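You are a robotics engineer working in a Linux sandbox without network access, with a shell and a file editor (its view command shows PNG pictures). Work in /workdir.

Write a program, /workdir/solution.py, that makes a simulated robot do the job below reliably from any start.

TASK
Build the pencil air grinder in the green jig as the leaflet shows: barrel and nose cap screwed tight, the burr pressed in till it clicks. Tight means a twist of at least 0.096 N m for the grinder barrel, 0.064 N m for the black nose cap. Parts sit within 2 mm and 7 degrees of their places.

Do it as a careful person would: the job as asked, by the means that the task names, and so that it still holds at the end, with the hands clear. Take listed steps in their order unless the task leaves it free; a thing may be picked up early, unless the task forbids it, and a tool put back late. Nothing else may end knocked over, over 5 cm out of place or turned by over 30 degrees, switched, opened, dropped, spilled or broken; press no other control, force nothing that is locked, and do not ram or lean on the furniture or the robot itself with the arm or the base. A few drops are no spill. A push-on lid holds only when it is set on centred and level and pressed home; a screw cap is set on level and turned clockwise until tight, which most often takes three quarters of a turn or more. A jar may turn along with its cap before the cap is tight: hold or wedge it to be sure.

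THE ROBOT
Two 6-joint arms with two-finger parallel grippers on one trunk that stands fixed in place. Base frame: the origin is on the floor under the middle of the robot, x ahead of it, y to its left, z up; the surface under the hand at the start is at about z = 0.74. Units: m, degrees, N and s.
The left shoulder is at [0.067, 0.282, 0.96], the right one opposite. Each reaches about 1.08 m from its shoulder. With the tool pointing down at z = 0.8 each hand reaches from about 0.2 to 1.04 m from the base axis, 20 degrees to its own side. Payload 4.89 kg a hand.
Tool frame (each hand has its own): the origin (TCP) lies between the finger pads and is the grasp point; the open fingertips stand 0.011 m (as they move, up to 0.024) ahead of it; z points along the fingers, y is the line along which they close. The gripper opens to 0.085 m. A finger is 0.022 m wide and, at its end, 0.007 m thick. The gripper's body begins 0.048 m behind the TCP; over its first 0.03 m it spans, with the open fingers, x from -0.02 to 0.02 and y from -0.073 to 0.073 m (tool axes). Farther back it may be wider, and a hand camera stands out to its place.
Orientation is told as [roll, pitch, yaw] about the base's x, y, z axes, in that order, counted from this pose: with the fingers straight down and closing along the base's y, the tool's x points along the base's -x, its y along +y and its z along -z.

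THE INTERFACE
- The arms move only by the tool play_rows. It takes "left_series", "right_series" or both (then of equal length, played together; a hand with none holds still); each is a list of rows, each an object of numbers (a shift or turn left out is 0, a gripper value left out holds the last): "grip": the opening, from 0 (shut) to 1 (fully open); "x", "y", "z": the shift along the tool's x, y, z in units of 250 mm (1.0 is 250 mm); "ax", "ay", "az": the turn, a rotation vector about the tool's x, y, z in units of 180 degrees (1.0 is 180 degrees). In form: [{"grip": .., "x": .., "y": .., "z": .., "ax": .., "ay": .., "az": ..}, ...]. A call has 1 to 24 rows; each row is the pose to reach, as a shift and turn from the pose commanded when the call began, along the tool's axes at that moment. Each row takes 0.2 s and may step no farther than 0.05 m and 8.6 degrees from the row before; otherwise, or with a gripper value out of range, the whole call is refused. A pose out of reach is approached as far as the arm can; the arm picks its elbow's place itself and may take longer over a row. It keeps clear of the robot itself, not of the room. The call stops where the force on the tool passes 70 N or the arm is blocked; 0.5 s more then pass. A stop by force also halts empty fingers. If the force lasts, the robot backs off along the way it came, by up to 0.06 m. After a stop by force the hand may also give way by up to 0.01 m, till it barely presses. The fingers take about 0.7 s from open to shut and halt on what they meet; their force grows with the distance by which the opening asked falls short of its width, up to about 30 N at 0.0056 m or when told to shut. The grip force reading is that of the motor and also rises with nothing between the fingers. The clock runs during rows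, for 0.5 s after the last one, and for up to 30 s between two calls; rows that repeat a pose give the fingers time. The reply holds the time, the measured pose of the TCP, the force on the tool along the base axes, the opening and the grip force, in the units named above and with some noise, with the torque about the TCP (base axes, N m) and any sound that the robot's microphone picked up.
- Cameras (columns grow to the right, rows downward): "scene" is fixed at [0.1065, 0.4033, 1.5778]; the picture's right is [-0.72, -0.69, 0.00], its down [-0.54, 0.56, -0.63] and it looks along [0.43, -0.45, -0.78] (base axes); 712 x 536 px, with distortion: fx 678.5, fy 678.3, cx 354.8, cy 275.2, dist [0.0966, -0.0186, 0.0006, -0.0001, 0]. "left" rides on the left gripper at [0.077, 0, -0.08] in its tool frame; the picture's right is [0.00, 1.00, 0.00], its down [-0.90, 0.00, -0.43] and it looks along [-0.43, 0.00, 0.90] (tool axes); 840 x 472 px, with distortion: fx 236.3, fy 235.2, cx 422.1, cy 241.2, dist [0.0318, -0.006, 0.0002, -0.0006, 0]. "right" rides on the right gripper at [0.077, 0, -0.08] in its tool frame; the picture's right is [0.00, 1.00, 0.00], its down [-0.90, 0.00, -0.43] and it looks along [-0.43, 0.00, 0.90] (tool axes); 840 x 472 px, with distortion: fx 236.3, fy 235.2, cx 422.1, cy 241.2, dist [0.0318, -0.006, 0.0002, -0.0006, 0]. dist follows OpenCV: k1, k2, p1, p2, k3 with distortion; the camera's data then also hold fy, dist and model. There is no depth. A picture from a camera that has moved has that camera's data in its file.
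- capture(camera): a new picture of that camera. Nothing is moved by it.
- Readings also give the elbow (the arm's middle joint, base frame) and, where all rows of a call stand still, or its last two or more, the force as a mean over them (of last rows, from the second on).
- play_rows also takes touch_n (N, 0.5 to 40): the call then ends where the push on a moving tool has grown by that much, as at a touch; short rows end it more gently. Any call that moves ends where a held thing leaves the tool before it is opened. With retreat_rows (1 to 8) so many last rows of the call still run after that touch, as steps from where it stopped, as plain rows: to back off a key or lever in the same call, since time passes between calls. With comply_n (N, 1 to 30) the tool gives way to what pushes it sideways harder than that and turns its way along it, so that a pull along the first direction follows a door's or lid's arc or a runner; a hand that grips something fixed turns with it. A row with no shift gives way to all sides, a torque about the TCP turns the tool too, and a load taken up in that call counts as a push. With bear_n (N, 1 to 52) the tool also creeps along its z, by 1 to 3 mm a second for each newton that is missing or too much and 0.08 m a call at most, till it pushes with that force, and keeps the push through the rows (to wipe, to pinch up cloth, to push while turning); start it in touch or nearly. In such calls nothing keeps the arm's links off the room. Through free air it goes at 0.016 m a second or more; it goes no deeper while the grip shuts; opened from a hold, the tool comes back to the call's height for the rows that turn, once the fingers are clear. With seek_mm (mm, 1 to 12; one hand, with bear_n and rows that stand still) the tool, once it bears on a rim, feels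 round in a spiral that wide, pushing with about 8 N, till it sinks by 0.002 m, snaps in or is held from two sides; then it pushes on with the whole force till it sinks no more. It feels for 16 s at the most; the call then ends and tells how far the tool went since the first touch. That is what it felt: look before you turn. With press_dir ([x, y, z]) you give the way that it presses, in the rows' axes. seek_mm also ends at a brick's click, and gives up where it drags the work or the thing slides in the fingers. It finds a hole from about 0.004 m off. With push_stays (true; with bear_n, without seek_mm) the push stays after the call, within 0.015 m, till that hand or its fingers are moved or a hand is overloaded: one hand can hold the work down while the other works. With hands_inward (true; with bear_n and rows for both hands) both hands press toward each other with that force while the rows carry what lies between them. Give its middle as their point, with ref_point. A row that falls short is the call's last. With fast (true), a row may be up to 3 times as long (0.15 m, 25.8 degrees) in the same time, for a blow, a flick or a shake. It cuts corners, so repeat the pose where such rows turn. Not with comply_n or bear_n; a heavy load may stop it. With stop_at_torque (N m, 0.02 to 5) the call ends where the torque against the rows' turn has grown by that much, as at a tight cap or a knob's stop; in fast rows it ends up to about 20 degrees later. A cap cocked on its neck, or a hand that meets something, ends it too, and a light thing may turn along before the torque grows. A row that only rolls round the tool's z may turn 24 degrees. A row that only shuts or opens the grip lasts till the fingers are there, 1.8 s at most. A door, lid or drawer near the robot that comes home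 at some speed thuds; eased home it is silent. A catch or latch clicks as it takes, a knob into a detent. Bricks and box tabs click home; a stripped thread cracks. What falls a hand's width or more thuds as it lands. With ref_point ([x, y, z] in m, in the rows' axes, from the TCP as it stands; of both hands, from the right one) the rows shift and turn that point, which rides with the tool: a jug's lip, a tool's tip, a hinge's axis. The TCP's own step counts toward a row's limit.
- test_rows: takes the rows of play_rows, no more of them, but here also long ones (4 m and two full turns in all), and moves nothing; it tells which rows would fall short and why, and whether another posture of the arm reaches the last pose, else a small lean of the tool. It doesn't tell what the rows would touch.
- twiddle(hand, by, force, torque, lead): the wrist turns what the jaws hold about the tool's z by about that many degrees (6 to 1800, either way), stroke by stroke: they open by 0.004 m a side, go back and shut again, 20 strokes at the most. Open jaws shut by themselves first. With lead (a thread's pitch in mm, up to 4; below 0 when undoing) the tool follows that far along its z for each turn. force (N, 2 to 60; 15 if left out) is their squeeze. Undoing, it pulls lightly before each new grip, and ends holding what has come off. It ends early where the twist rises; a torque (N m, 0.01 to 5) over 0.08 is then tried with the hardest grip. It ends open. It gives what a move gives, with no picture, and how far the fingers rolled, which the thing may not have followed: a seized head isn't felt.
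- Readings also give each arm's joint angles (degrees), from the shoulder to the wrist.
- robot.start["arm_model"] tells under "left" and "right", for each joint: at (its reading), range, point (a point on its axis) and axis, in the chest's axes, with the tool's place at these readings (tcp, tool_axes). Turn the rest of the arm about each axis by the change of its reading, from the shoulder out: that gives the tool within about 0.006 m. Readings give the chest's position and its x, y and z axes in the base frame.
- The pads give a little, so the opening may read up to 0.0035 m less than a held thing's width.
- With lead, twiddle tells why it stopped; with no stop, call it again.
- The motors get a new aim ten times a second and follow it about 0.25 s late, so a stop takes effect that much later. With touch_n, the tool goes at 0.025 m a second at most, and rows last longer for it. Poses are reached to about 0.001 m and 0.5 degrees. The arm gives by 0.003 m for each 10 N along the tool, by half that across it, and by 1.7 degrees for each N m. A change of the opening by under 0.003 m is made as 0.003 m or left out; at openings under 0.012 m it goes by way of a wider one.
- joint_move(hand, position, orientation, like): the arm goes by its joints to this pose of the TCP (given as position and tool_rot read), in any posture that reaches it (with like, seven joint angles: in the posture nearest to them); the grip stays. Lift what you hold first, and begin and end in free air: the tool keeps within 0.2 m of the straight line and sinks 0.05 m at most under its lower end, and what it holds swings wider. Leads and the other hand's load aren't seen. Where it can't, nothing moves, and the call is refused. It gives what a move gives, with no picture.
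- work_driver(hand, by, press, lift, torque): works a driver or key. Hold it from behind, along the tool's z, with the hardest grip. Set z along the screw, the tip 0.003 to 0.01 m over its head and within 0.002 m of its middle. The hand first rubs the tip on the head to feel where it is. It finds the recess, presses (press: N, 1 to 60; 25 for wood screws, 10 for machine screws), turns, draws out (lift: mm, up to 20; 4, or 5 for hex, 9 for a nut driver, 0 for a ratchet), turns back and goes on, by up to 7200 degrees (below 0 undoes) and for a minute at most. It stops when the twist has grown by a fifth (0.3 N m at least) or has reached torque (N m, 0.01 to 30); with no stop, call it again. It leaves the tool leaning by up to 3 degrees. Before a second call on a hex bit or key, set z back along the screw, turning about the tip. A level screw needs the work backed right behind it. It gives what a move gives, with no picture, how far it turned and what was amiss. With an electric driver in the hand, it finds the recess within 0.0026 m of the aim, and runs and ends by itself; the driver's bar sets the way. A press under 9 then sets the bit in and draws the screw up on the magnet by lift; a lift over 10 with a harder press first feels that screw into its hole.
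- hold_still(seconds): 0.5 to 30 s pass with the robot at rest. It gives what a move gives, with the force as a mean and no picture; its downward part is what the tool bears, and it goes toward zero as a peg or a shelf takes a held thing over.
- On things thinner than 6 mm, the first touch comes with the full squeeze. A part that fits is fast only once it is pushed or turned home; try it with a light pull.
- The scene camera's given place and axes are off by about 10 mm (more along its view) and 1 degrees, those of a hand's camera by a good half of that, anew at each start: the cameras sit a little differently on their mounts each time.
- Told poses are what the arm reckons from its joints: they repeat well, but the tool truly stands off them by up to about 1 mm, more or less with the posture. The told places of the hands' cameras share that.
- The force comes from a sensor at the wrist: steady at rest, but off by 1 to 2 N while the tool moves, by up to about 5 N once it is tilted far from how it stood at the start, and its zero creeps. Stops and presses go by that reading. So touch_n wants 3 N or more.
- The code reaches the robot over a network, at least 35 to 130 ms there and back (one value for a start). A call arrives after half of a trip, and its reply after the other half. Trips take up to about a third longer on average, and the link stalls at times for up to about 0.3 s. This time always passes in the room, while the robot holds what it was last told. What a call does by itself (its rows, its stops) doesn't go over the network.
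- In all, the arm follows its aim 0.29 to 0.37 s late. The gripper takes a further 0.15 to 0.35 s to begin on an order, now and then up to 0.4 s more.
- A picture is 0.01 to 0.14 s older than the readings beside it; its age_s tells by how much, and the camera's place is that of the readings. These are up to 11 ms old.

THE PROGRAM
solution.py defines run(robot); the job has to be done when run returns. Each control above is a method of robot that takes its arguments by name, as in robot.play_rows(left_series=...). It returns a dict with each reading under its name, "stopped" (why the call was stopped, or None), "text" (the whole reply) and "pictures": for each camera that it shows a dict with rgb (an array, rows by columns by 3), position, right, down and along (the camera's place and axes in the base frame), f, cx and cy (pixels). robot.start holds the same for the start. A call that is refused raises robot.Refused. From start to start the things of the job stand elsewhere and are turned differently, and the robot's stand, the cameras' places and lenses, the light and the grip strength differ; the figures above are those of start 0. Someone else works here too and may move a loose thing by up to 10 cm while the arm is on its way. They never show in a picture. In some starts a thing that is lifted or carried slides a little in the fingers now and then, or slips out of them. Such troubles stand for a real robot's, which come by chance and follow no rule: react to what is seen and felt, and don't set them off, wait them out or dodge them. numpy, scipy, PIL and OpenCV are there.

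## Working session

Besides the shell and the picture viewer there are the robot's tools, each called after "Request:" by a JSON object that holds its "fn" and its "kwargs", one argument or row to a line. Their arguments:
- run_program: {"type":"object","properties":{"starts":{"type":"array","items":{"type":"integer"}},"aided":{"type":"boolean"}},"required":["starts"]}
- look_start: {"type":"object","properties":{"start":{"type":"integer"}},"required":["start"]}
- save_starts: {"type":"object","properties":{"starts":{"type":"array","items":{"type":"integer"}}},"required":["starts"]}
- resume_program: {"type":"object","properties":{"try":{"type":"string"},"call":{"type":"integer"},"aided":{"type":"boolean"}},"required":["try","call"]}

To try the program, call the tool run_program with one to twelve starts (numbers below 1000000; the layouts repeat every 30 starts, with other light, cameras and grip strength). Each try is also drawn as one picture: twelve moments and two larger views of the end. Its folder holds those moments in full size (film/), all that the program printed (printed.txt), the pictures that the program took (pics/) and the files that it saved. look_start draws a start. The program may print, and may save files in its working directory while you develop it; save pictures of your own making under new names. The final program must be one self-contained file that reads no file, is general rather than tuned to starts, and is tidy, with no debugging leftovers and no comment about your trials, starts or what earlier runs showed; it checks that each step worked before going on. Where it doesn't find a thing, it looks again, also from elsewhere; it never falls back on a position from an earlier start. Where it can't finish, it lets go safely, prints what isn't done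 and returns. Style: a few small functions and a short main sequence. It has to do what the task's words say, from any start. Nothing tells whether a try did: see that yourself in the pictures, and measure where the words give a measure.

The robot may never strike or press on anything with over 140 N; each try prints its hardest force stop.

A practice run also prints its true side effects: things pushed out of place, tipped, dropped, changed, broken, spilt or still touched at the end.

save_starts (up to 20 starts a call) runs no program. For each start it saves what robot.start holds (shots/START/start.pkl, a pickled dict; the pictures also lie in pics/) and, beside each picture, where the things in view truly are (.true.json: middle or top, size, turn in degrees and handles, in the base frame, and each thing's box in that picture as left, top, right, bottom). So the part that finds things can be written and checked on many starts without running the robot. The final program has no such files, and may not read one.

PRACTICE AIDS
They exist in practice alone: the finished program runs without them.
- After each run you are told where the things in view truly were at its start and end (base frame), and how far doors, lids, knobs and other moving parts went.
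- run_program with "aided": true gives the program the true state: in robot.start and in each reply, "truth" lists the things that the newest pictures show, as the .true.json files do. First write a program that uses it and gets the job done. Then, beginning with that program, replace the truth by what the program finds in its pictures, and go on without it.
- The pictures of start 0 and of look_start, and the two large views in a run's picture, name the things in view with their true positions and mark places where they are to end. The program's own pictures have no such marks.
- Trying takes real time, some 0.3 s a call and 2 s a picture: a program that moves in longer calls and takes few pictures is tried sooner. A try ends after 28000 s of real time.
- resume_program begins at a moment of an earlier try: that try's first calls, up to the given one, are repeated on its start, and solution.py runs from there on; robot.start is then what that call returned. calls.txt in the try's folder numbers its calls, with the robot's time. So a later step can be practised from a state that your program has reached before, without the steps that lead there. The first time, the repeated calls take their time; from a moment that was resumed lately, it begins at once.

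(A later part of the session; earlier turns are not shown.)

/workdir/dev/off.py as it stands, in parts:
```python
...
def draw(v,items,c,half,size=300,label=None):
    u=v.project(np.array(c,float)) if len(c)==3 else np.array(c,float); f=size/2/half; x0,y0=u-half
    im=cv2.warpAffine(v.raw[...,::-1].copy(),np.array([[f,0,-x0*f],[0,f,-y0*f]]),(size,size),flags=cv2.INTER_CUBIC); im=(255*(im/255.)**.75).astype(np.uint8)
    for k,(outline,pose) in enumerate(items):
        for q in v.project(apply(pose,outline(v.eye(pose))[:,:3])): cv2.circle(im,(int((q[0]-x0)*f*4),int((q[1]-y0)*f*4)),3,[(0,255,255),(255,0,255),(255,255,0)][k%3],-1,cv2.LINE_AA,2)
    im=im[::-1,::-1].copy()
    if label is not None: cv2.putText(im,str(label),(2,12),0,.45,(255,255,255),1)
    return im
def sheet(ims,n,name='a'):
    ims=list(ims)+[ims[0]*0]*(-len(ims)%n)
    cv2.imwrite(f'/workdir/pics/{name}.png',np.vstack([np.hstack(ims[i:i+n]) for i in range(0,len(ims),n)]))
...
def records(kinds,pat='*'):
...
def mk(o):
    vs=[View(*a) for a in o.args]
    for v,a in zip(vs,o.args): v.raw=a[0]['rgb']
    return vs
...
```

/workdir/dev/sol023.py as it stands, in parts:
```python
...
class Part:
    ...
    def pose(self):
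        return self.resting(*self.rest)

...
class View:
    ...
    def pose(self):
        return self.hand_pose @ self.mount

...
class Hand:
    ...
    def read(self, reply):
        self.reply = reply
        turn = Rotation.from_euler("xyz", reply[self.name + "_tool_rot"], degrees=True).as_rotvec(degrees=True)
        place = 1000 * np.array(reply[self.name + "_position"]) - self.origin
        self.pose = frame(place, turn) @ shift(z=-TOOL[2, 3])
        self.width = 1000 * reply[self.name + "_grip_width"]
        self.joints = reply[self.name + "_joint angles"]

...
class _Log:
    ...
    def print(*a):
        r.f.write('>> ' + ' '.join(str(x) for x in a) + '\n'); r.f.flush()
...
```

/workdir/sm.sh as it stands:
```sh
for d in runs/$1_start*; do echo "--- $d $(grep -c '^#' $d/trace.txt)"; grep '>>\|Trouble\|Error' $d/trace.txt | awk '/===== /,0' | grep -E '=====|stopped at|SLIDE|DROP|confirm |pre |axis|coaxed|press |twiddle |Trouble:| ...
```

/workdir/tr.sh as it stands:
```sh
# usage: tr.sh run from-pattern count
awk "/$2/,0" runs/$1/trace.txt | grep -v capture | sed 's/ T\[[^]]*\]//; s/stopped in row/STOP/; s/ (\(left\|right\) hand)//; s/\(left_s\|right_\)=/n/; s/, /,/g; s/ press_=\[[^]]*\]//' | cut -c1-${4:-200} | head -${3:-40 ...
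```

```bash
cd /workdir && cat src/h_handle*
```

```text
# ---------------------------------------------------------------- taking and setting down

LEAN = -28    # how far the hand can lean back near the table


def grasps(part):
    """Poses of the hand for taking a part as it rests, best first. Leaning back adds reach, and it
    leaves more room to turn a fallen part upright."""
    _, _, level, yaw, tilt = part.rest
    if part.upright:
        for lean, aside, turn in product((0, -8, -20), (0, 4, -4, 7, -7), YAWS):
            yield part.pose @ shift(z=part.hold) @ yawed(turn - yaw) @ pitched(lean) @ shift(aside)
        return
    middle = apply(part.pose, np.mean(part.handle[:2]) * UP)
    room = middle[2] - level - 0.9
    ways = [(turn, LEAN) for turn in YAWS if tilt == 180]
    ways += [(180, lean) for lean in (LEAN, -20) if tilt > 60 and not isinstance(part, Burr)]
    ways += [(turn + flip, lean) for lean in (0, -15, LEAN) for turn in YAWS[:13] for flip in (180, 0)]
    for (turn, lean), depth, slide in product(ways, (4, 2), (0, 5, -5)):
        sin, _, cos = abs(pitched(lean)[:3, 2])
        aside = slide + (max(0, 11 - (room - depth * cos) / sin) if lean else 0)    # a pad's corner dips
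        if abs(aside) < 8:
            yield frame(middle) @ yawed(yaw + turn) @ pitched(lean) @ shift(aside, 0, -min(depth, room))


def choose_grasp(bench, part):
    """The first grasp that has room, else the least cramped one, and the opening for it."""
    hand, heights, cramped = bench.hand, bench.heights([part]), []
    for pose in grasps(part):
        points = apply(inv(pose) @ part.pose, part.surface)
        width = 2 * abs(points[(points[:, 2] > 0) & (abs(points[:, 0]) < 12), 1]).max()
        if width > 75 or not hand.posture(at_height(pose, 130))[2]:
            continue
        for opening in width + 14, width + 7:
            swept = hand.shape(pose, opening, *np.arange(2 * part.handle[2], opening, 12))
            overlap = (heights[cells(swept)] - swept[:, 2]).clip(0).sum()
            if overlap == 0:
                return pose, opening
            cramped.append((overlap, pose, opening))
    if not cramped:
        raise Trouble(f"the {part.name} is out of reach")
    dbg('CRAMPED', min(way[0] for way in cramped))
    return min(cramped, key=lambda way: way[0])[1:]


def take(bench, part):
    """Finds a part and takes hold of it; False if that did not work out."""
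    top_view = locate(bench, part)
    hand, seen = bench.hand, part.rest
    pose, opening = choose_grasp(bench, part)
    above = at_height(pose, apply(part.pose, part.surface)[:, 2].max() + 16)
    bench.travel(above, opening)
    hand.move(above, step=25)
    view = hand.look()
    dbg('pre', *refine([view], part, seen))
    if refine([view], part, seen)[1] < (0.42 if part.post else 0.3):
        if confirm(bench, part):    # it has not been moved, so it rests in another way
            search(bench, part, seen[:2])
        return False
    part.rest = refine([top_view, view], part, seen)[0]
    dbg_truth(hand, part, part.pose)
    pose = shift(*(part.rest - seen)[:2]) @ pose
    hand.move(at_height(pose, above[2, 3] - 6))
    if not hand.lower(pose[2, 3], 2.5):
        hand.lift(0.7)
    if hand.pose[2, 3] < pose[2, 3] + 2.5:
        hand.grip(0)
    if not 2 * part.handle[2] - 3.6 < hand.width < opening - 3:
        dbg('MISSED')
        let_go(hand, opening)
        return False
    hand.load, hand.held, part.post = part, squared(inv(hand.pose) @ part.pose), None
    dbg('held', hand.held[:3, 3], hand.held[:3, 2], hand.width)
    return True


def squared(held):
    """A part's pose in the hand once the shutting fingers have centred it, if it lay nearly along them."""
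    x, y, z = held[:3, 2]
    return held if abs(y) > 0.3 else frame(held[:3, 3] * (1, 0, 1)) @ pitched(np.degrees(np.arctan2(x, z)))


def let_go(hand, opening=None):
    hand.grip(opening or hand.width + 10)
    hand.lift(30)


def free_spots(bench, heights):
    """Places on the table with room round them, the handiest first."""
    room = ndimage.distance_transform_edt(heights == 0, CELL)
    merit = (4 * np.minimum(room, 60) - norm(GRID - (-110, 30 * bench.hand.side, 0), axis=2))[::15, ::15]
    return GRID[::15, ::15].reshape(-1, 3)[np.argsort(-merit, axis=None)[:15]]


def put_down(bench):
    """Sets the held part where it is easy to take again, as near to upright as the hand can turn it."""
    hand, part = bench.hand, bench.hand.load
    heights = bench.heights([part])
    tilt = np.degrees(np.arctan2(hand.held[0, 2], hand.held[2, 2]))
    tipping = np.degrees(np.arctan2(2 * part.sections[0][2], part.length))
    pitches = [pitch for pitch in -tilt - np.array([0, 0.3 * tipping, 0.6 * tipping, 90, 102, 114])
               if LEAN < pitch < 76 and not hand.held[1, 2]]
    yaws = sorted(YAWS, key=lambda yaw: abs(abs(yaw) - 75 * (abs(tilt) > 30)))
    for pitch, spot, yaw in product(pitches + [0], free_spots(bench, heights), yaws):
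        pose = frame(spot) @ yawed(yaw) @ pitched(pitch)
        pose = shift(z=-apply(pose @ hand.held, part.surface)[:, 2].min()) @ pose
        again = frame(spot) @ yawed(yaw + 180 * (tilt > 30)) @ pitched(LEAN * (abs(tilt + pitch) > 30))
        if all(clearance(hand.shape(way, hand.width + 14), heights - 7 * (heights == 0)) > 0 and bench.can_reach(way)
               for way in (pose, again)):
            break
    dbg('put down', spot, yaw, pitch)
    bench.travel(pose)
    hand.move(shift(z=16) @ pose, step=25)
    hand.lower(pose[2, 3] - 8, force=3)
    middle = apply(hand.pose @ hand.held, part.length / 2 * UP)
    let_go(hand)
    return middle * (1, 1, 0)


def set_aside(bench):
    """Puts the held part down and sees how it has come to rest."""
    part = bench.hand.load
    place, part.rest = put_down(bench), None
    if not examine(bench, part, place):
        search(bench, part, place[:2])


# ---------------------------------------------------------------- fitting

RELEASE = 32    # an opening that is clear of the work


def work_axis(bench):
    """Where the top of the work stands, as the hand at work sees it."""
    built = [part for part in bench.parts if part.home]
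    if not built:
        return np.zeros(2)
    top = max(built, key=lambda part: part.seat + part.length)
    height = SOCKET_FLOOR + top.seat + top.length - 0.6
    rims = np.vstack([circle(radius, height) for radius in (top.sections[-1][2], top.bores[1])])
    for place in (0, 0), (-25, 0), (0, 25):
        view = bench.look_down(place, height)
        fits = [fit([view], lambda _: rims, lambda v, _: shift(*v), [2, 2], (2, 1.5, 1.5), [shift(x, y)])
                for x, y in product(np.arange(-2, 2.1, 0.8), repeat=2)]
        axis, quality = max(fits, key=lambda result: result[1])
        dbg('axis', axis, quality)
        dbg_truth(bench.hand, top, shift(*axis, SOCKET_FLOOR + top.seat))
        if quality > 0.4:
            return axis
    raise Trouble(f"the {top.name} is no longer in its place")


def foot_height(hand):
    """How high the held part's foot is over the socket's floor."""
    return (hand.pose @ hand.held)[2, 3] - SOCKET_FLOOR


def bring_over(bench, before):
    """Carries the held part to just above the work, allowing for any slide since the picture `before`."""
    hand, part = bench.hand, bench.hand.load
    heights = bench.heights([other for other in bench.parts if other.home or other is part])
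    poses = [shift(*bench.axis, SOCKET_FLOOR + part.seat) @ yawed(yaw + more) @ inv(hand.held)
             for more, yaw in product((0, 5, -5), YAWS)]
    rise = shift(z=part.entry - part.seat + 4)
    roomy = (rise @ pose for pose in poses if clearance(hand.shape(pose, 40), heights) > 0)
    above = next(filter(bench.can_reach, roomy), None)
    if above is None:
        raise Trouble(f"there is no room to bring the {part.name} to the jig")
    bench.travel(shift(z=12) @ above)
    slide = slide_between(before, hand.look(), part, hand.held) if tilt_of(above) < 10 else 0
    dbg('SLIDE' if slide else 'firm', slide)
    hand.held = hand.held @ shift(z=slide)
    dbg_truth(hand, part, hand.pose @ hand.held)
    hand.move(shift(z=-slide) @ above, step=10)
    miss = bench.axis - (hand.pose @ hand.held)[:2, 3]
    hand.play([shift(*0.6 * miss) @ hand.aim])


def sink(hand):
    """Lowers the held part until it touches; returns how much higher it is than it should get."""
    part, floor = hand.load, hand.pose[2, 3] - foot_height(hand)
    stop = part.seat + part.stroke
    for z, step in (part.entry - 2, 0.6), (stop + 3, 2), (stop - 4, 1):
        if hand.aim[2, 3] > floor + z and not hand.lower(floor + z, step, 3):
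            break
    dbg('stopped at', round(foot_height(hand), 1))
    return foot_height(hand) - stop


def coax(hand, turns):
    """Turns the held part about its axis under a light push; True once it sinks."""
    caught_at = foot_height(hand)
    for turn in turns:
        axis = frame((hand.aim @ hand.held)[:3, 3])
        hand.bear([axis @ yawed(angle) @ inv(axis) @ hand.aim for angle in np.linspace(0, turn, 7)], 5)
        dbg('coaxed', round(foot_height(hand), 1))
        if foot_height(hand) < caught_at - 2.5:
            return True
    return False


def insert(bench):
    """Lowers the held part into or over the work, shifting it where it catches; True once it is down."""
    hand, part, start = bench.hand, bench.hand.load, bench.hand.aim
    hexagonal = part is bench.parts[0]
    slack = 8 if hexagonal else 2.2    # a hexagon that is half way in slides down when it is let go
    shifts = [radius * yawed(yaw_of(start) + angle)[:3, 0]
              for radius, step in [(0, 360), (0.9, 60), (1.8, 45), (2.8, 30)] if radius < 2 or tilt_of(start) > 10
              for angle in sorted(range(0, 360, step), key=lambda angle: angle % 180)]
    for way in shifts:
        if way.any():
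            hand.lift(2.5)
            hand.play(between(hand.aim, at_height(frame(way) @ start, hand.aim[2, 3]), 1))
        short = sink(hand)
        entered = hexagonal or foot_height(hand) < part.entry - 2
        if short > slack and entered and coax(hand, [14] * 5 if hexagonal else [8]):
            short = sink(hand)
        if short < slack:
            break
    if -3.5 < short < slack:
        return True
    hand.lift(start[2, 3] - hand.pose[2, 3])
    return False


def screw_tight(bench, part):
    """Takes the part squarely and screws it down; a thread that is tight too soon is undone and begun anew."""
    hand, rolled = bench.hand, 0
    pose = shift(z=part.stroke + part.hold) @ part.pose
    hand.move(pose, step=5)
    hand.grip(0)
    hand.bear([hand.aim] * 5, 5)
    for _ in range(6):
        rolled += hand.twiddle(1500, part.twist)
        dbg('twiddle', rolled)
        if "rose to the torque" in hand.reply["text"]:
            if rolled > 250 * part.stroke:
                return hand.lift(30)
            hand.twiddle(-rolled - 200, 2 * part.twist)
            rolled = 0
    raise Trouble(f"the {part.name} does not get tight")


def press_home(bench, part):
    """Presses on the top of the part with a fingertip until it snaps in."""
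    hand = bench.hand
    hand.lift(30)
    top = shift(y=3.5, z=part.length) @ part.pose
    bench.travel(top, 0)
    hand.move(shift(z=6) @ top, step=10)
    hand.lower(top[2, 3] - 3, 0.6, 3)
    for force in 12, 20, 28, 38:
        hand.bear([hand.aim] * 10, force)
        dbg('press', hand.pose[2, 3] - top[2, 3])
        if "snap" in hand.reply["text"] or "click" in hand.reply["text"]:
            return hand.lift(30)
    hand.lift(30)
    raise Trouble(f"the {part.name} was not heard to click")


def try_fitting(bench, part):
    """One go at putting a part on the work; False if it was not got hold of or had to be set aside."""
    bench.hand_for(part.rest)
    bench.axis = work_axis(bench)
    if not take(bench, part):
        return False
    hand = bench.hand
    before = hand.look()
    hand.lift(15)
    along, across, _ = hand.held[:3, 2]
    if part.upright or (along < 0 and not across and not part.can_stand):
        bring_over(bench, before)
        if insert(bench):
            hand.grip(RELEASE)
            return True
    set_aside(bench)
    return False


def sits_home(bench, part):
    """Feels whether the part sits in its place on the work."""
    hand, top = bench.hand, SOCKET_FLOOR + part.seat + part.stroke + part.length
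    above = shift(*bench.axis, SOCKET_FLOOR + part.entry + part.length + 5)
    bench.travel(above, 2 * part.bores[0] + 1.5 if part.bores[0] else 2 * part.bores[1])
    hand.lower(top - 3, 2, 3)
    dbg('HOME? []', hand.pose[2, 3] - top)
    felt = abs(hand.pose[2, 3] - top) < 2
    hand.lift(5)
    hand.grip(RELEASE)
    return felt


def recover(bench, part):
    """Looks for a part that has slipped out; True if it has fallen into its place."""
    place = bench.hand.pose[:2, 3]
    let_go(bench.hand, 30)
    if norm(place) < 10 and sits_home(bench, part):
        return True
    search(bench, part, place)
    return False


def fit_part(bench, part):
    dbg('=====', part.name)
    for _ in range(10):
        try:
            if try_fitting(bench, part):
                break
        except Dropped:
            dbg('DROPPED')
            if recover(bench, part):
                break
    else:
        raise Trouble(f"the {part.name} would not go in")
    part.rest = np.r_[bench.axis, SOCKET_FLOOR + part.seat, 0, 0]
    if part.twist:
        screw_tight(bench, part)
    elif part.stroke:
        press_home(bench, part)
    else:
        bench.hand.lift(30)
    part.home = True


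def stand_back(bench):
    """Sets down what is still held and takes the hand clear of the work."""
    hand = bench.hand
    try:
        if hand.load:
            put_down(bench)
        bench.park(hand)
    except (Trouble, hand.robot.Refused) as trouble:
        print(f"The {hand.name} hand is not parked: {trouble}.")


def run(robot):
    bench = Bench(robot)
    try:
        survey(bench)
        for part in bench.parts:
            fit_part(bench, part)
        print("The grinder is built.")
    except (Trouble, robot.Refused) as trouble:
        dbg('Trouble:', _tb.format_exc())
        missing = ", ".join(part.name for part in bench.parts if not part.home)
        print(f"Stopped: {trouble}. Not done: {missing}.")
    stand_back(bench)
```

```bash
cd /workdir && sh sm.sh 023 | grep -A1 'start127\|start147' | cut -c1-900; echo; sh tr.sh 023_start148 '===== rotor' 400 170 | grep '>>' | head -50
```

```text
--- runs/023_start127 532
 | inlet: PUT R PUT R @12.3 ~12.7 ~12.6 ~11.9 ~3.6 @3.5 | first: @57.9 ~41.3 @29.0 | thrott: @33.0 | second: @63.7 @63.8 @58.1 ~52.8 @53.0 | red: DROPPED R @58.5 | rotor: DROPPED R p0.46 @69.2 | brass: @73.1 | bearin: @101.5 | silenc: DROPPED R @109.4 | barrel: @61.5 T1030.0 T1454.0 | nose: @127.3 T1030.0 T1076.0 | burr: DROPPED R PUT Trouble:Traceback(mostrecentcalllast): <run_path>.Trouble:theburrisnottobefound
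--
--- runs/023_start147 494
 | inlet: PUT R PUT R @12.5 ~12.2 ~8.6 @-0.1 | first: DROPPED R @29.0 | thrott: @58.0 ~53.3 @33.0 | second: @52.8 | red: p0.01 c0.01 c0.01 R DROPPED R PUT R PUT R @58.7 | rotor: DROPPED R @66.9 | brass: @72.9 | bearin: @101.3 | silenc: DROPPED R @109.4 | barrel: DROPPED Trouble:Traceback(mostrecentcalllast): <run_path>.Trouble:thebarrelisnottobefound

>> ===== rotor
>> axis [ 0.27 -0.68] 1.0
>>    truth-est red end plate [ 0.1  0.5 -0. ] tilt 0 0.0 yaw -147.0
>> confirm [ 0.83 -0.56  0.    0.    0.  ] 0.72
>> pre [-98.69 117.7   15.     0.     0.  ] 0.75
>>    truth-est rotor [-0.7  0.2 -0. ] tilt 0 0.0 yaw -126.0
>> held [ -0.27   0.   -47.8 ] [0. 0. 1.] 6.8
>> DROPPED
>> strays [[-44.0,72.0,0.36]]
>> strays [[-66.0,90.0,0.37]]
>> recognise [[0.94,0.55,-53.21,78.77,12.0,317.77,90.51],[0.92,0.57,-53.34,78.83,12.0,318.07,95.48],[0.9,0.56,-52.92,78.84,0.0,318.09,82.63]]
>>    truth-est rotor [ 0.6  0.  -4.2] tilt 92 90.51 yaw 49.0
>> axis [ 0.35 -0.89] 1.0
>>    truth-est red end plate [ 0.   0.7 -0. ] tilt 0 0.0 yaw -147.0
>> confirm [ 0.13 -0.16  0.    0.37 -5.87] 0.85
>> pre [-49.75  76.1   12.   318.27  86.83] 0.44
>>    truth-est rotor [ 0.5 -0.  -4. ] tilt 92 91.96 yaw 49.0
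>> MISSED
>> axis [ 0.37 -1.02] 1.0
>>    truth-est red end plate [-0.   0.8 -0. ] tilt 0 0.0 yaw -147.0
>> confirm [ 4.65  3.05  0.    2.05 -0.54] 0.53
>> pre [-47.15  79.45  12.   317.4   88.72] 0.33
>>    truth-est rotor [-0.4  0.8 -8.2] tilt 99 90.1 yaw -158.0
>> MISSED
>> axis [ 0.2  -1.21] 1.0
>>    truth-est red end plate [ 0.1  1.  -0. ] tilt 0 0.0 yaw -147.0
>> confirm [-0.34  0.59  0.    0.31 -4.1 ] 0.69
>> pre [-46.41  81.26  12.   320.06  85.7 ] 0.33
>>    truth-est rotor [ -0.9   0.8 -10.4] tilt 99 86.11 yaw -158.0
>> MISSED
>> axis [ 0.25 -0.67] 1.0
>>    truth-est red end plate [ 0.1  0.5 -0. ] tilt 0 0.0 yaw -147.0
>> confirm [-0.14  0.03  0.    0.23  4.74] 0.69
>> pre [-46.43  80.68  12.   320.35  87.9 ] 0.46
>>    truth-est rotor [-0.8  0.8 -8.5] tilt 99 89.5 yaw -158.0
>> MISSED
>> axis [ 0.43 -1.05] 1.0
>>    truth-est red end plate [-0.1  0.9 -0. ] tilt 0 0.0 yaw -147.0
>> confirm [-0.9   0.98  0.    0.01 -6.96] 0.65
>> pre [-46.59  81.23  12.   320.53  85.96] 0.4
>>    truth-est rotor [-0.9  0.6 -9.8] tilt 99 87.13 yaw -158.0
>> MISSED
>> axis [ 0.6  -0.74] 0.98
>>    truth-est red end plate [-0.2  0.5 -0. ] tilt 0 0.0 yaw -147.0
>> confirm [-0.16 -0.22  0.    0.27  2.61] 0.63
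>> pre [-46.67  80.87  12.   320.42  90.43] 0.52
>>    truth-est rotor [-0.5  0.7 -8.2] tilt 99 90.06 yaw -158.0
>> MISSED
>> axis [ 0.37 -0.85] 1.0
>>    truth-est red end plate [-0.   0.6 -0. ] tilt 0 0.0 yaw -147.0
```

```bash
cd /workdir && sh tr.sh 023_start147 '===== barrel' 400 200 | grep '>>' | head -50; echo; sh tr.sh 023_start127 '===== burr' 400 200 | grep '>>' | head -50
```

```text
>> ===== barrel
>> axis [0.35 0.83] 0.82
>>    truth-est rotor [-0.2 -1.6  0.4] tilt 0 0.0 yaw -95.0
>> confirm [1.   0.15 0.   0.   0.  ] 0.88
>> pre [ -74.08 -261.07   21.      0.      0.  ] 0.89
>>    truth-est barrel [ 0.3 -0.8 -0.1] tilt 0 0.0 yaw -120.0
>> held [ -0.12   0.   -48.3 ] [-0.01  0.    1.  ] 20.4
>> DROPPED
>> strays [[-40.0,-206.0,0.52]]
>> strays [[-56.0,-148.0,0.23],[-26.0,-62.0,0.06]]
>> strays []
>> strays [[-28.0,-216.0,0.74]]
>> strays [[-70.0,-156.0,0.33]]
>> strays [[-16.0,-64.0,0.13]]
>> strays [[-68.0,-246.0,0.83]]
>> strays [[-20.0,-142.0,0.35]]
>> strays [[-62.0,-206.0,0.4],[-18.0,-60.0,0.1]]
>> strays []
>> strays []
>> strays []
>> strays []
>> strays []
>> strays []
>> strays []
>> strays []
>> Trouble: Traceback (most recent call last):
>> Stopped: the barrel is not to be found. Not done: barrel,nose cap,burr.

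>> ===== burr
>> axis [-0.08 -0.47] 1.0
>>    truth-est rotor [0.3 0.4 0.1] tilt 0 0.0 yaw 87.0
>> confirm [ 0.57 -0.91  0.    0.    0.  ] 0.93
>> pre [  -6.31 -193.51   12.      0.      0.  ] 0.69
>>    truth-est burr [0.4 0.8 0.1] tilt 0 0.0 yaw -122.0
>> held [ -0.18   0.   -25.3 ] [-0.  0.  1.] 6.4
>> DROPPED
>> strays [[-110.0,130.0,0.11],[14.0,-202.0,0.1]]
>> strays []
>> strays [[-12.0,-62.0,0.1],[6.0,-192.0,0.11]]
>> recognise [[1.03,0.67,1.37,-192.97,21.0,-2.18,25.81],[0.98,0.67,1.12,-192.83,15.0,-1.63,26.55],[0.96,0.57,5.85,-193.19,15.0,0.0,0.0]]
>>    truth-est burr [-0.2 -0.1 -2.6] tilt 25 25.81 yaw -120.0
>> axis [-0.03 -0.31] 1.0
>>    truth-est rotor [0.2 0.2 0.1] tilt 0 0.0 yaw 87.0
>> confirm [-0.19  0.09  0.    1.51 -1.23] 0.84
>> pre [  -0.21 -193.29   21.     -3.59   21.35] 0.82
>>    truth-est burr [ 0.3 -0.  -2.7] tilt 25 24.43 yaw -120.0
>> held [-13.38   0.   -25.68] [0.41 0.   0.91] 6.4
>> put down [-120  -30    0] 0 -24.43
>> strays [[-186.0,150.0,0.07],[-134.0,182.0,0.07]]
>> strays []
>> strays [[-186.0,150.0,0.09],[-164.0,108.0,0.09],[-134.0,182.0,0.09],[-110.0,126.0,0.11]]
>> strays [[-120.0,-50.0,0.17]]
>> strays [[-118.0,-58.0,0.2]]
>> strays [[-114.0,-48.0,0.13]]
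>> strays [[-110.0,-54.0,0.2]]
>> strays [[-122.0,-42.0,0.08]]
>> strays [[-164.0,112.0,0.07],[-132.0,178.0,0.06]]
>> strays [[-188.0,150.0,0.1],[-160.0,110.0,0.09],[-132.0,180.0,0.09],[-110.0,126.0,0.13]]
>> strays [[-120.0,-50.0,0.16]]
>> strays [[-112.0,-52.0,0.21]]
>> strays [[-114.0,-48.0,0.14]]
>> strays [[-118.0,-56.0,0.2]]
>> strays [[-110.0,-40.0,0.11]]
>> strays []
>> strays [[-168.0,110.0,0.08],[-134.0,-26.0,0.13],[-106.0,128.0,0.07]]
>> strays [[-164.0,110.0,0.06]]
>> strays []
>> strays [[-122.0,-10.0,0.14]]
>> strays [[-184.0,148.0,0.07]]
>> strays [[-110.0,-8.0,0.12]]
>> strays [[-186.0,148.0,0.08]]
>> strays [[-26.0,-62.0,0.12]]
>> strays []
>> strays []
>> strays [[-112.0,134.0,0.06],[-80.0,80.0,0.06]]
>> strays [[-124.0,-44.0,0.11]]
>> strays []
>> Trouble: Traceback (most recent call last):
```

```bash
cd /workdir && sh tr.sh 023_start135 '===== first' 400 200 | grep '>>' | head -40; echo; sh tr.sh 023_start122 '===== rotor' 400 200 | grep '>>' | head -40; ls runs/023_start147; cat dev/drop2.py
```

```text
>> ===== first seal
>> axis [-0.47 -0.02] 0.76
>>    truth-est inlet stem [ 0.9  0.1 -0. ] tilt 0 0.0 yaw 154.0
>> confirm [-0.47 -0.1   0.    0.    0.  ] 1.0
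>> pre [-68.7  258.01  21.     0.     0.  ] 0.86
>>    truth-est first seal [ 0.2  0.2 -0. ] tilt 0 0.0 yaw -82.0
>> held [ 0.12  0.   -1.  ] [-0.  0.  1.] 20.8
>> DROPPED
>> HOME? [] -2.6
>> strays [[22.0,30.0,0.18]]
>> strays [[24.0,30.0,0.21]]
>> recognise [[1.46,0.96,21.33,30.72,8.0,0.0,0.0],[1.17,0.97,21.31,30.68,8.0,130.67,3.93],[0.86,0.49,20.05,30.78,8.0,154.01,40.51]]
>>    truth-est first seal [ 0.1 -0.6 -0. ] tilt 0 0.0 yaw -175.0
>> axis [0.09 0.52] 0.74
>>    truth-est inlet stem [ 0.4 -0.4 -0. ] tilt 0 0.0 yaw 154.0
>> confirm [-0.25 -0.16  0.    0.    0.  ] 1.0
>> pre [20.8  30.24  8.    0.    0.  ] 0.19
>> confirm [0.09 0.13 0.   0.   0.  ] 1.0
>> strays [[26.0,28.0,0.18]]
>> strays [[22.0,30.0,0.21]]
>> recognise [[1.46,0.96,21.1,30.42,8.0,0.0,0.0],[1.15,0.95,21.1,30.39,8.0,131.34,1.97],[0.76,0.41,21.09,30.36,8.0,135.26,39.68]]
>>    truth-est first seal [ 0.3 -0.3 -0. ] tilt 0 0.0 yaw -175.0
>> axis [0.44 0.51] 0.69
>>    truth-est inlet stem [ 0.  -0.4 -0. ] tilt 0 0.0 yaw 154.0
>> confirm [-0.05  0.2   0.    0.    0.  ] 1.0
>> pre [21.03 30.52  8.    0.    0.  ] 0.18
>> confirm [ 0.09 -0.24  0.    0.    0.  ] 1.0
>> strays [[24.0,28.0,0.18]]
>> strays [[22.0,30.0,0.21]]
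>> recognise [[1.43,0.93,21.16,30.5,8.0,0.0,0.0],[1.14,0.94,21.13,30.5,8.0,196.15,5.2],[1.01,0.63,20.72,30.37,8.0,189.4,31.62]]
>>    truth-est first seal [ 0.3 -0.4 -0. ] tilt 0 0.0 yaw -175.0
>> axis [-0.54  0.15] 0.71
>>    truth-est inlet stem [ 1.  -0.1 -0. ] tilt 0 0.0 yaw 154.0
>> confirm [-0.14  0.2   0.    0.    0.  ] 1.0
>> pre [20.08 30.31  8.    0.    0.  ] 0.17
>> confirm [ 0.1  -0.12  0.    0.    0.  ] 1.0
>> strays [[26.0,28.0,0.19]]
>> strays [[22.0,30.0,0.2]]
>> recognise [[1.44,0.94,21.17,30.56,8.0,0.0,0.0],[1.15,0.95,21.16,30.59,8.0,229.47,4.8],[1.02,0.64,20.72,30.65,8.0,152.92,29.88]]
>>    truth-est first seal [ 0.3 -0.5 -0. ] tilt 0 0.0 yaw -175.0

>> ===== rotor
>> axis [0.75 0.4 ] 1.0
>>    truth-est red end plate [-0.6  0.4  0.2] tilt 0 0.0 yaw 129.0
>> confirm [ 0.02 -0.02  0.    0.    0.  ] 1.0
>> pre [-25.75 163.09  15.     0.     0.  ] 0.53
>>    truth-est rotor [-0.4  0.6  0.2] tilt 0 0.0 yaw -127.0
>> held [  0.03   0.   -47.9 ] [0. 0. 1.] 6.7
>> DROPPED
>> HOME? [] -3.0
>> strays [[138.0,62.0,0.26]]
>> strays []
>> strays []
>> strays []
>> strays []
>> strays []
>> strays []
>> strays []
>> strays [[136.0,122.0,0.07]]
>> strays []
>> strays [[-22.0,-62.0,0.14]]
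>> strays []
>> strays []
>> strays []
>> strays []
>> strays []
>> Trouble: Traceback (most recent call last):
>> Stopped: the rotor is not to be found. Not done: rotor,brass liner,bearing,silencer,barrel,nose cap,burr.
calls.txt
film
film.png
keep.pkl
log.pkl
pics
printed.txt
solution.py
trace.txt

_travel = Bench.travel; _drops = {}; _rng = []
def travel(bench, goal, opening=None, hand=None):
    h = hand or bench.hand
    if not _rng: _rng.append(np.random.default_rng(int(h.robot.start['pictures']['left']['rgb'].sum())))
    rng = _rng[0]
    if h.load and h.load.name not in _drops:
        _drops[h.load.name] = 1
        if rng.random() < (0.9 if h.load.name in ('rotor','silencer','burr') else 0.15):
            poses = [h.aim]
            for g in bench.route(h, goal): poses += between(poses[-1], g, 40)
            poses = poses[1:]; k = int(rng.integers(0, max(1, len(poses) - 3)))
            if k > 18: h.play(poses[:k - 18]); poses = poses[k - 18:]; k = 18
            rows = h.rows(poses[:k + 4])
            for r in rows[h.name + '_series'][k:]: r['grip'] = (h.width + 4) / 85
            h.read(h.robot.play_rows(**rows)); h.lose_aim()
            raise Dropped('test')
    return _travel(bench, goal, opening, hand)
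Bench.travel = travel
_insert = insert; _d2 = {}
def insert(bench):
    h = bench.hand
    if h.load.name not in _d2:
        _d2[h.load.name] = 1
        if _rng[0].random() < 0.05:
            h.lift(_rng[0].uniform(1, 12)); h.grip(h.width + 4); dbg('PUT-ON'); raise Dropped('test')
    return _insert(bench)
```

```bash
cd /workdir && sh tr.sh 023_start147 '===== barrel' 30 200; ls runs/023_start147/pics | tail -30 | tr '\n' ' '; cat dev/t1.py; cat dev/off.py; cat dev/log.py
```

```text
>> ===== barrel
#443  n6 t807.7 r [822.6,-21.2,920.9] [-0.1,0.3,0.3] F[-0.1,-0.7,0.1] w32.0 g0.0 
>> axis [0.35 0.83] 0.82
>>    truth-est rotor [-0.2 -1.6  0.4] tilt 0 0.0 yaw -95.0
#445  n16 t811.9 r [747.3,-282.1,870.5] [-0.1,0.2,0.2] F[0.8,0.2,0.6] w35.2 g0.0 
>> confirm [1.   0.15 0.   0.   0.  ] 0.88
#447  n6 t814.1 r [673.8,-285.4,873.3] [-0.1,0.2,0.2] F[-0.1,-0.4,-0.3] w35.2 g0.1 
#448  n2 t815.2 r [673.9,-285.3,873.3] [-0.1,0.3,0.2] F[-0.2,-0.2,0.0] w35.2 g0.0 
>> pre [ -74.08 -261.07   21.      0.      0.  ] 0.89
>>    truth-est barrel [ 0.3 -0.8 -0.1] tilt 0 0.0 yaw -120.0
#450  n2 t816.6 r [674.0,-285.0,868.2] [-0.1,0.2,0.2] F[-0.1,0.1,0.4] w35.2 g0.0 
#451  n15 touch_=4 t820.3 r [674.2,-285.0,832.8] [-0.1,0.3,0.2] F[-0.4,-0.1,0.7] w35.2 g0.1 
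#452  n1 t821.6 r [674.2,-285.0,832.9] [-0.1,0.3,0.2] F[-0.2,-0.4,0.6] w20.4 g24.1 
>> held [ -0.12   0.   -48.3 ] [-0.01  0.    1.  ] 20.4
#454  n3 t823.0 r [674.2,-284.9,848.1] [-0.1,0.3,0.2] F[-0.3,-0.5,-0.5] w20.4 g23.7 
#455  n10 t825.8 r [716.5,-135.1,957.9] [0.0,0.1,0.2] F[-0.1,-1.2,0.4] w24.5 g0.1 heard: thud
>> DROPPED
#456  n1 t827.1 r [716.5,-135.4,957.8] [0.1,0.1,0.2] F[0.5,-1.2,0.1] w30.4 g0.1 
#457  n5 t828.8 r [716.3,-135.4,987.9] [0.1,0.0,0.2] F[-0.1,-0.6,-1.8] w30.4 g0.0 
#458  n6 t831.6 r [761.8,-133.0,933.7] [0.1,0.2,-0.3] F[0.1,-0.7,0.4] w85.2 g0.0 
>> strays [[-40.0,-206.0,0.52]]
#460  n8 t834.6 r [782.8,-228.6,870.8] [-0.1,-0.3,-0.3] F[0.5,-0.3,0.0] w50.3 g0.1 
>> strays [[-56.0,-148.0,0.23],[-26.0,-62.0,0.06]]
#462  n10 t838.2 r [852.8,-101.4,933.2] [0.0,0.2,0.2] F[-0.3,-0.6,0.0] w85.2 g0.2 
>> strays []
#464  n10 t841.2 r [723.4,-101.5,933.8] [0.0,0.1,0.1] F[0.2,-0.7,0.0] w85.2 g0.1 
>> strays [[-28.0,-216.0,0.74]]
#466  n10 t844.8 r [794.7,-237.9,870.7] [-0.1,-0.2,0.1] F[-0.9,-0.4,0.1] w50.3 g0.0 
>> strays [[-70.0,-156.0,0.33]]
#468  n6 t847.6 r [852.6,-282.3,933.7] [-0.1,-0.1,0.1] F[-0.5,-0.1,0.4] w85.2 g0.1 
512_right.json 512_right.png 514_right.json 514_right.png 516_right.json 516_right.png 518_right.json 518_right.png 520_right.json 520_right.png 522_right.json 522_right.png 524_right.json 524_right.png 527_right.json 527_right.png 529_right.json 529_right.png 531_right.json 531_right.png 533_right.json 533_right.png 535_right.json 535_right.png 539_left.json 539_left.png 541_left.json 541_left.png 543_left.json 543_left.png exec(open('/workdir/dev/off.py').read())
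ims=[]
for arg in sys.argv[1:]:
    run,name,a,b=arg.split(':')
    pa=part_at(run); p=P[name]
    d=f'/workdir/runs/{run}/'; log=[l for l in pickle.load(open(d+'log.pkl','rb')) if l[2] is not None]
    ks=[k for k in pickle.load(open(d+'keep.pkl','rb')) if pa.get(k[2])==name and 'axis' not in k[0]]
    for tag,hn,n,hp,mount,origin,*more in ks[int(a):int(b) if b else None]:
        r=log[n][2]; v=View(r['pictures'][hn],hp,mount); v.raw=r['pictures'][hn]['rgb']; v.truth=r.get('truth'); v.origin=origin
        t=true_pose(v,p)
        if t: ims.append(draw(v,[],apply(t[0],p.length/2*UP),35+p.length*1.3,250,f'{run[-2:]} {n} {tag.replace("look_down<","")[:8]} {t[1]["tilt"]}'))
    del log
sheet(ims,5)
import glob,pickle,sys,os
exec(''.join(open(f).read() for f in sorted(glob.glob('/workdir/src/*.py'))))
np.set_printoptions(precision=2,suppress=True,linewidth=170)
class Fake:
    def __init__(s,start): s.start=start
    def capture(s,camera): return s.r
def views_of(run,mounts={}):
    log=pickle.load(open(glob.glob(f'/workdir/runs/{run}'+'*'*(run[-1]!='/'))[0]+'/log.pkl','rb'))
    f=Fake(log[0][2]); H={n:Hand(f,n) for n in('left','right')}; out={}; i=0
    for n,kw,r in log[1:]:
        if r is None: continue
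        i+=1
        if 'left_position' in r:
            for h in H.values(): h.read(r)
        if n=='capture' and kw['camera'] in H:
            f.r=r; h=H[kw['camera']]; h.mount=mounts.get(h.name,CAMERA); v=h.look(); v.raw=r['pictures'][h.name]['rgb']; v.truth=r.get('truth'); v.name=h.name; v.width=h.width; v.pic=r['pictures'][h.name]; v.other=H['left' if h.name=='right' else 'right'].pose; v.gf=h.reply[h.name+'_grasp_force']; out[i]=v
    return out
def draw(v,items,c,half,size=300,label=None):
    u=v.project(np.array(c,float)) if len(c)==3 else np.array(c,float); f=size/2/half; x0,y0=u-half
    im=cv2.warpAffine(v.raw[...,::-1].copy(),np.array([[f,0,-x0*f],[0,f,-y0*f]]),(size,size),flags=cv2.INTER_CUBIC); im=(255*(im/255.)**.75).astype(np.uint8)
    for k,(outline,pose) in enumerate(items):
        for q in v.project(apply(pose,outline(v.eye(pose))[:,:3])): cv2.circle(im,(int((q[0]-x0)*f*4),int((q[1]-y0)*f*4)),3,[(0,255,255),(255,0,255),(255,255,0)][k%3],-1,cv2.LINE_AA,2)
    im=im[::-1,::-1].copy()
    if label is not None: cv2.putText(im,str(label),(2,12),0,.45,(255,255,255),1)
    return im
def sheet(ims,n,name='a'):
    ims=list(ims)+[ims[0]*0]*(-len(ims)%n)
    cv2.imwrite(f'/workdir/pics/{name}.png',np.vstack([np.hstack(ims[i:i+n]) for i in range(0,len(ims),n)]))
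M0={'right':CAMERA@frame([3.9,-1.26,-2.9],[.36,.76,.29]),'left':CAMERA@frame([1.48,-.64,6.7],[-.225,.52,-.36])}
M1={'right':M0['right']@frame([.55,.1,.2],[.04,-.1,.03]),'left':M0['left']@frame([.9,.2,1.55],[.28,-.25,.2])}

def kept(run):
    d=f'/workdir/runs/{run}/'; log=[l for l in pickle.load(open(d+'log.pkl','rb')) if l[2] is not None]; out=[]
    for tag,name,n,hp,mount,origin,*more in pickle.load(open(d+'keep.pkl','rb')):
        r=log[n][2]; v=View(r['pictures'][name],hp,mount); v.raw=r['pictures'][name]['rgb']; v.tag,v.name,v.n,v.origin=tag,name,n,origin
        v.truth=r.get('truth'); v.truth0=log[0][2].get('truth'); v.held=more[0] if more else None; out.append(v)
    return out

def dbg(*a): print(*[round(float(x), 2) if isinstance(x, (float, np.floating)) else x for x in a])

P={p.name:p for p in leaflet_parts()}
def true_pose(v,part,near=None):
    ts=[t for t in v.truth or [] if t['name'].endswith(part.name.split()[-1])]
    if not ts: return None
    c0=(v.hand_pose[:3,3] if near is None else near)+v.origin
    t=min(ts,key=lambda t:norm((np.array(t['centre'])*1000-c0)[:2]))
    return frame(np.array(t['centre'])*1000-v.origin)@shift(z=-part.length/2),t
def part_at(run):
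    "call number -> name of the part at work"
    out={};cur=None
    for l in open(f'/workdir/runs/{run}/trace.txt'):
        if l.startswith('>> ====='): cur=l[9:].strip()
        elif l.startswith('#'): out[int(l[1:].split()[0])]=cur
    return out

class Obj: pass
def records(kinds,pat='*'):
    for f in sorted(glob.glob(f'/workdir/data/{pat}.pkl')):
        for r in pickle.load(open(f,'rb')):
            if r['kind'] not in kinds: continue
            b=Bench.__new__(Bench); b.parts=leaflet_parts(); b.jig,b.boards,b.backdrop=r['jig'],r['boards'],r['backdrop']
            for p,rest,post,home in zip(b.parts,r['rests'],r['posts'],r['homes']): p.rest,p.post,p.home=rest,post,home
            o=Obj(); o.__dict__.update(r); o.bench=b; o.part=next(p for p in b.parts if p.name==r['part']); o.args=r['views']
            ts=[t for t in r['truth'] or [] if t['name'].endswith(o.part.name.split()[-1])]
            if 'seal' in o.part.name:
                other=next(p for p in b.parts if 'seal' in p.name and p is not o.part)
                ts=[t for t in ts if norm((np.array(t['centre'])*1000-r['origin'])[:2]-other.rest[:2])>8]
            o.true=np.array(ts[0]['centre'])*1000-r['origin'] if ts else None; o.tilt=ts[0]['tilt'] if ts else None
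            o.id=f"{r['run'][1:3]}.{r['run'][9:]}#{r['n']}"
            yield o
def mk(o):
    vs=[View(*a) for a in o.args]
    for v,a in zip(vs,o.args): v.raw=a[0]['rgb']
    return vs
def arm(o):
    f=Fake(dict(o.reply,arm_model=o.model)); o.bench.hands=[Hand(f,'right'),Hand(f,'left')]
    for h in o.bench.hands: h.origin=o.origin; h.read(o.reply); h.lose_aim()
    o.bench.hand=o.bench.hands[o.hand=='left']; return o.bench

# ---- development wrapper
import pickle as _pk, time as _tm, traceback as _tb
np.set_printoptions(precision=2, suppress=True, linewidth=170)
class _Log:
    def __init__(s, robot):
        s._r, s.start, s.Refused, s.log = robot, robot.start, robot.Refused, [('start', {}, robot.start)]
        s.f = open('trace.txt', 'w'); s.truth = robot.start.get('truth'); s.n = 0
    def __getattr__(s, name):
        def call(**kw):
            try: r = getattr(s._r, name)(**kw)
            except s.Refused as e:
                s.f.write(f'REFUSED {name} {e}\n'); s.log.append((name, kw, None)); raise
            s.log.append((name, kw, r)); s.n += 1
            if r.get('truth'): s.truth = r['truth']
            h = kw.get('hand') or ('left' if 'left_series' in kw else 'right' if 'right_series' in kw else getattr(s, 'h', 'right') if name == 'hold_still' and 'h' in s.__dict__ else None)
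            o = {k: (len(v) if k.endswith('series') else v) for k, v in kw.items()}
            t = ''
            if h and h + '_position' in r:
                s.h = h
                t = f"t{r['time']} {h[0]} {(1000*np.array(r[h+'_position'])).round(1).tolist()} {r[h+'_tool_rot']} F{r[h+'_ft_force']} T{r[h+'_wrist_torque']} w{1000*r[h+'_grip_width']:.1f} g{r[h+'_grasp_force']}"
            ex = [l.replace("the force on the tool changed by as much as was asked; the commanded pose now lies on the row's line, as far along as the tool got", 'touch') for l in r['text'].split('\n') if not l.startswith(('left_', 'right_', 'chest', 'time', 'left joints', 'right joints', 'taken'))]
            s.f.write(f"#{s.n} {'' if name=='play_rows' else name} {' '.join(f'{k[:6]}={v}' for k,v in o.items())} {t} {' | '.join(ex)}\n"); s.f.flush()
            return r
        return call
def dbg(*a): print(*[round(float(x), 2) if isinstance(x, (float, np.floating)) else x for x in a])
def dbg_truth(hand, part, pose):
    c = apply(pose, part.length / 2 * UP) + hand.origin
    ts = [t for t in LOG.truth or [] if t['name'].endswith(part.name.split()[-1])]
    if ts:
        t = min(ts, key=lambda t: norm(np.array(t['centre']) * 1000 - c)); dbg('   truth-est', part.name, (np.array(t['centre']) * 1000 - c).round(1), 'tilt', t['tilt'], tilt_of(pose), 'yaw', t['yaw'])
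KEEP = []; _look = Hand.look
def look(h):
    v = _look(h); KEEP.append((_tb.extract_stack()[-2].name + '<' + _tb.extract_stack()[-3].name + ' ' + (h.load.name if h.load else ''), h.name, LOG.n, v.hand_pose, v.mount, h.origin.copy(), h.held if h.load else None)); return v
Hand.look = look
_run = run
def run(robot):
    global print, LOG
    LOG = r = _Log(robot); t0 = _tm.time()
    import builtins
    def print(*a):
        r.f.write('>> ' + ' '.join(str(x) for x in a) + '\n'); r.f.flush()
    try: _run(r)
    except Exception: print(_tb.format_exc()); builtins.print(_tb.format_exc()[-600:])
    _pk.dump(KEEP, open('keep.pkl', 'wb')); _pk.dump(r.log, open('log.pkl', 'wb')); builtins.print('real', round(_tm.time() - t0), 'cpu', round(_tm.process_time()))
```

View /workdir/runs/023_start147/pics/461_right.png

```text
The path /workdir/runs/023_start147/pics/461_right.png does not exist. Please provide a valid path.
```

```bash
cd /workdir && cat dev/replay.py; for s in 147 127; do timeout 280 python dev/replay.py 023_start$s /workdir/dev/sol023.py | tail -2; done; ls data | tail -5; df -h . | tail -1
```

```text
import sys,pickle,copy,os,tempfile
run=sys.argv[1]; src=open(sys.argv[2]).read()
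log=pickle.load(open(f'/workdir/runs/{run}/log.pkl','rb'))
os.chdir(tempfile.mkdtemp())
exec(src.replace('def run(robot):\n    global print','def main(robot):\n    global print').replace("_pk.dump(r.log, open('log.pkl', 'wb'));",""))
class R:
    start=log[0][2]; i=0
    class Refused(Exception): pass
    def __getattr__(s,n):
        def call(**kw):
            R.i+=1; assert log[R.i][0]==n,(R.i,n); return log[R.i][2]
        return call
OUT=[]
def snap(bench,part):
    return dict(run=sys.argv[1],n=R.i,part=part.name,rests=[None if p.rest is None else np.array(p.rest) for p in bench.parts],posts=[p.post for p in bench.parts],homes=[p.home for p in bench.parts],jig=bench.jig,boards=list(bench.boards),backdrop=bench.backdrop,hand=bench.hand.name,origin=bench.hand.origin.copy(),truth=LOG.truth)
_l2=Hand.look
def l2(h):
    v=_l2(h); v.args=(log[R.i][2]['pictures'][h.name],v.hand_pose,v.mount); return v
Hand.look=l2
_s=strays
def strays(bench,view,part):
    global B; B=bench
    OUT.append(dict(snap(bench,part),kind=_tb.extract_stack()[-2].name,views=[view.args])); return _s(bench,view,part)
_r=recognise
def recognise(bench,views,part,place):
    x,y=place[:2]; levels=None; r=_r(bench,views,part,place); OUT.append(dict(snap(B,part),kind='recognise',views=[v.args for v in views],xy=(x,y),levels=levels,result=r)); return r
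_cg=choose_grasp
def choose_grasp(bench,part):
    r=_cg(bench,part); OUT.append(dict(snap(bench,part),kind='grasp',views=[],result=r,reply={k:v for k,v in bench.hand.reply.items() if k!='pictures'},model=log[0][2]['arm_model'])); return r
main(R())
pickle.dump(OUT,open(f'/workdir/data/{sys.argv[1]}.pkl','wb'))
real 55 cpu 74
real 60 cpu 79
022_start96.pkl
022_start97.pkl
023_start127.pkl
023_start147.pkl
conf
/dev/vda        252G   17G   65G  21% /
```

```bash
cd /workdir && cat > dev/t20.py <<'E'
exec(open('/workdir/dev/off.py').read())
ims=[]
for pat,name in (('023_start147','barrel'),('023_start127','burr')):
    k=0
    for o in records(['examine','search'],pat):
        if o.part.name!=name or o.true is None: continue
        if name=='burr' and o.tilt>10: continue
        v=mk(o)[0]; k+=1
        if k>5: break
        ims.append(draw(v,[],o.true,110 if name=='barrel' else 40,250,f'{o.id} {o.kind}'))
        print(o.id,o.kind,o.true.round(),o.tilt,v.pose[:3,3].round())
sheet(ims,5)
E
python dev/t20.py
```

```text
23.147#459 search [ -49. -177.   48.] 0 [ -61. -111.  272.]
23.147#461 examine [ -49. -177.   48.] 0 [ -41. -207.  209.]
23.147#463 search [ -49. -177.   48.] 0 [ 30. -80. 272.]
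23.147#465 search [ -49. -177.   48.] 0 [-100.  -80.  272.]
23.147#467 examine [ -49. -177.   48.] 0 [ -29. -216.  209.]
23.127#469 examine [-120.  -30.   20.] 1 [-122.  -30.  235.]
23.127#471 search [-120.  -30.   20.] 1 [-152.  -29.  282.]
23.127#473 search [-120.  -30.   20.] 1 [-100.  -79.  281.]
23.127#477 examine [-120.  -30.   19.] 1 [-111.  125.  216.]
23.127#479 examine [-120.  -30.   19.] 1 [-135.  181.  217.]
```

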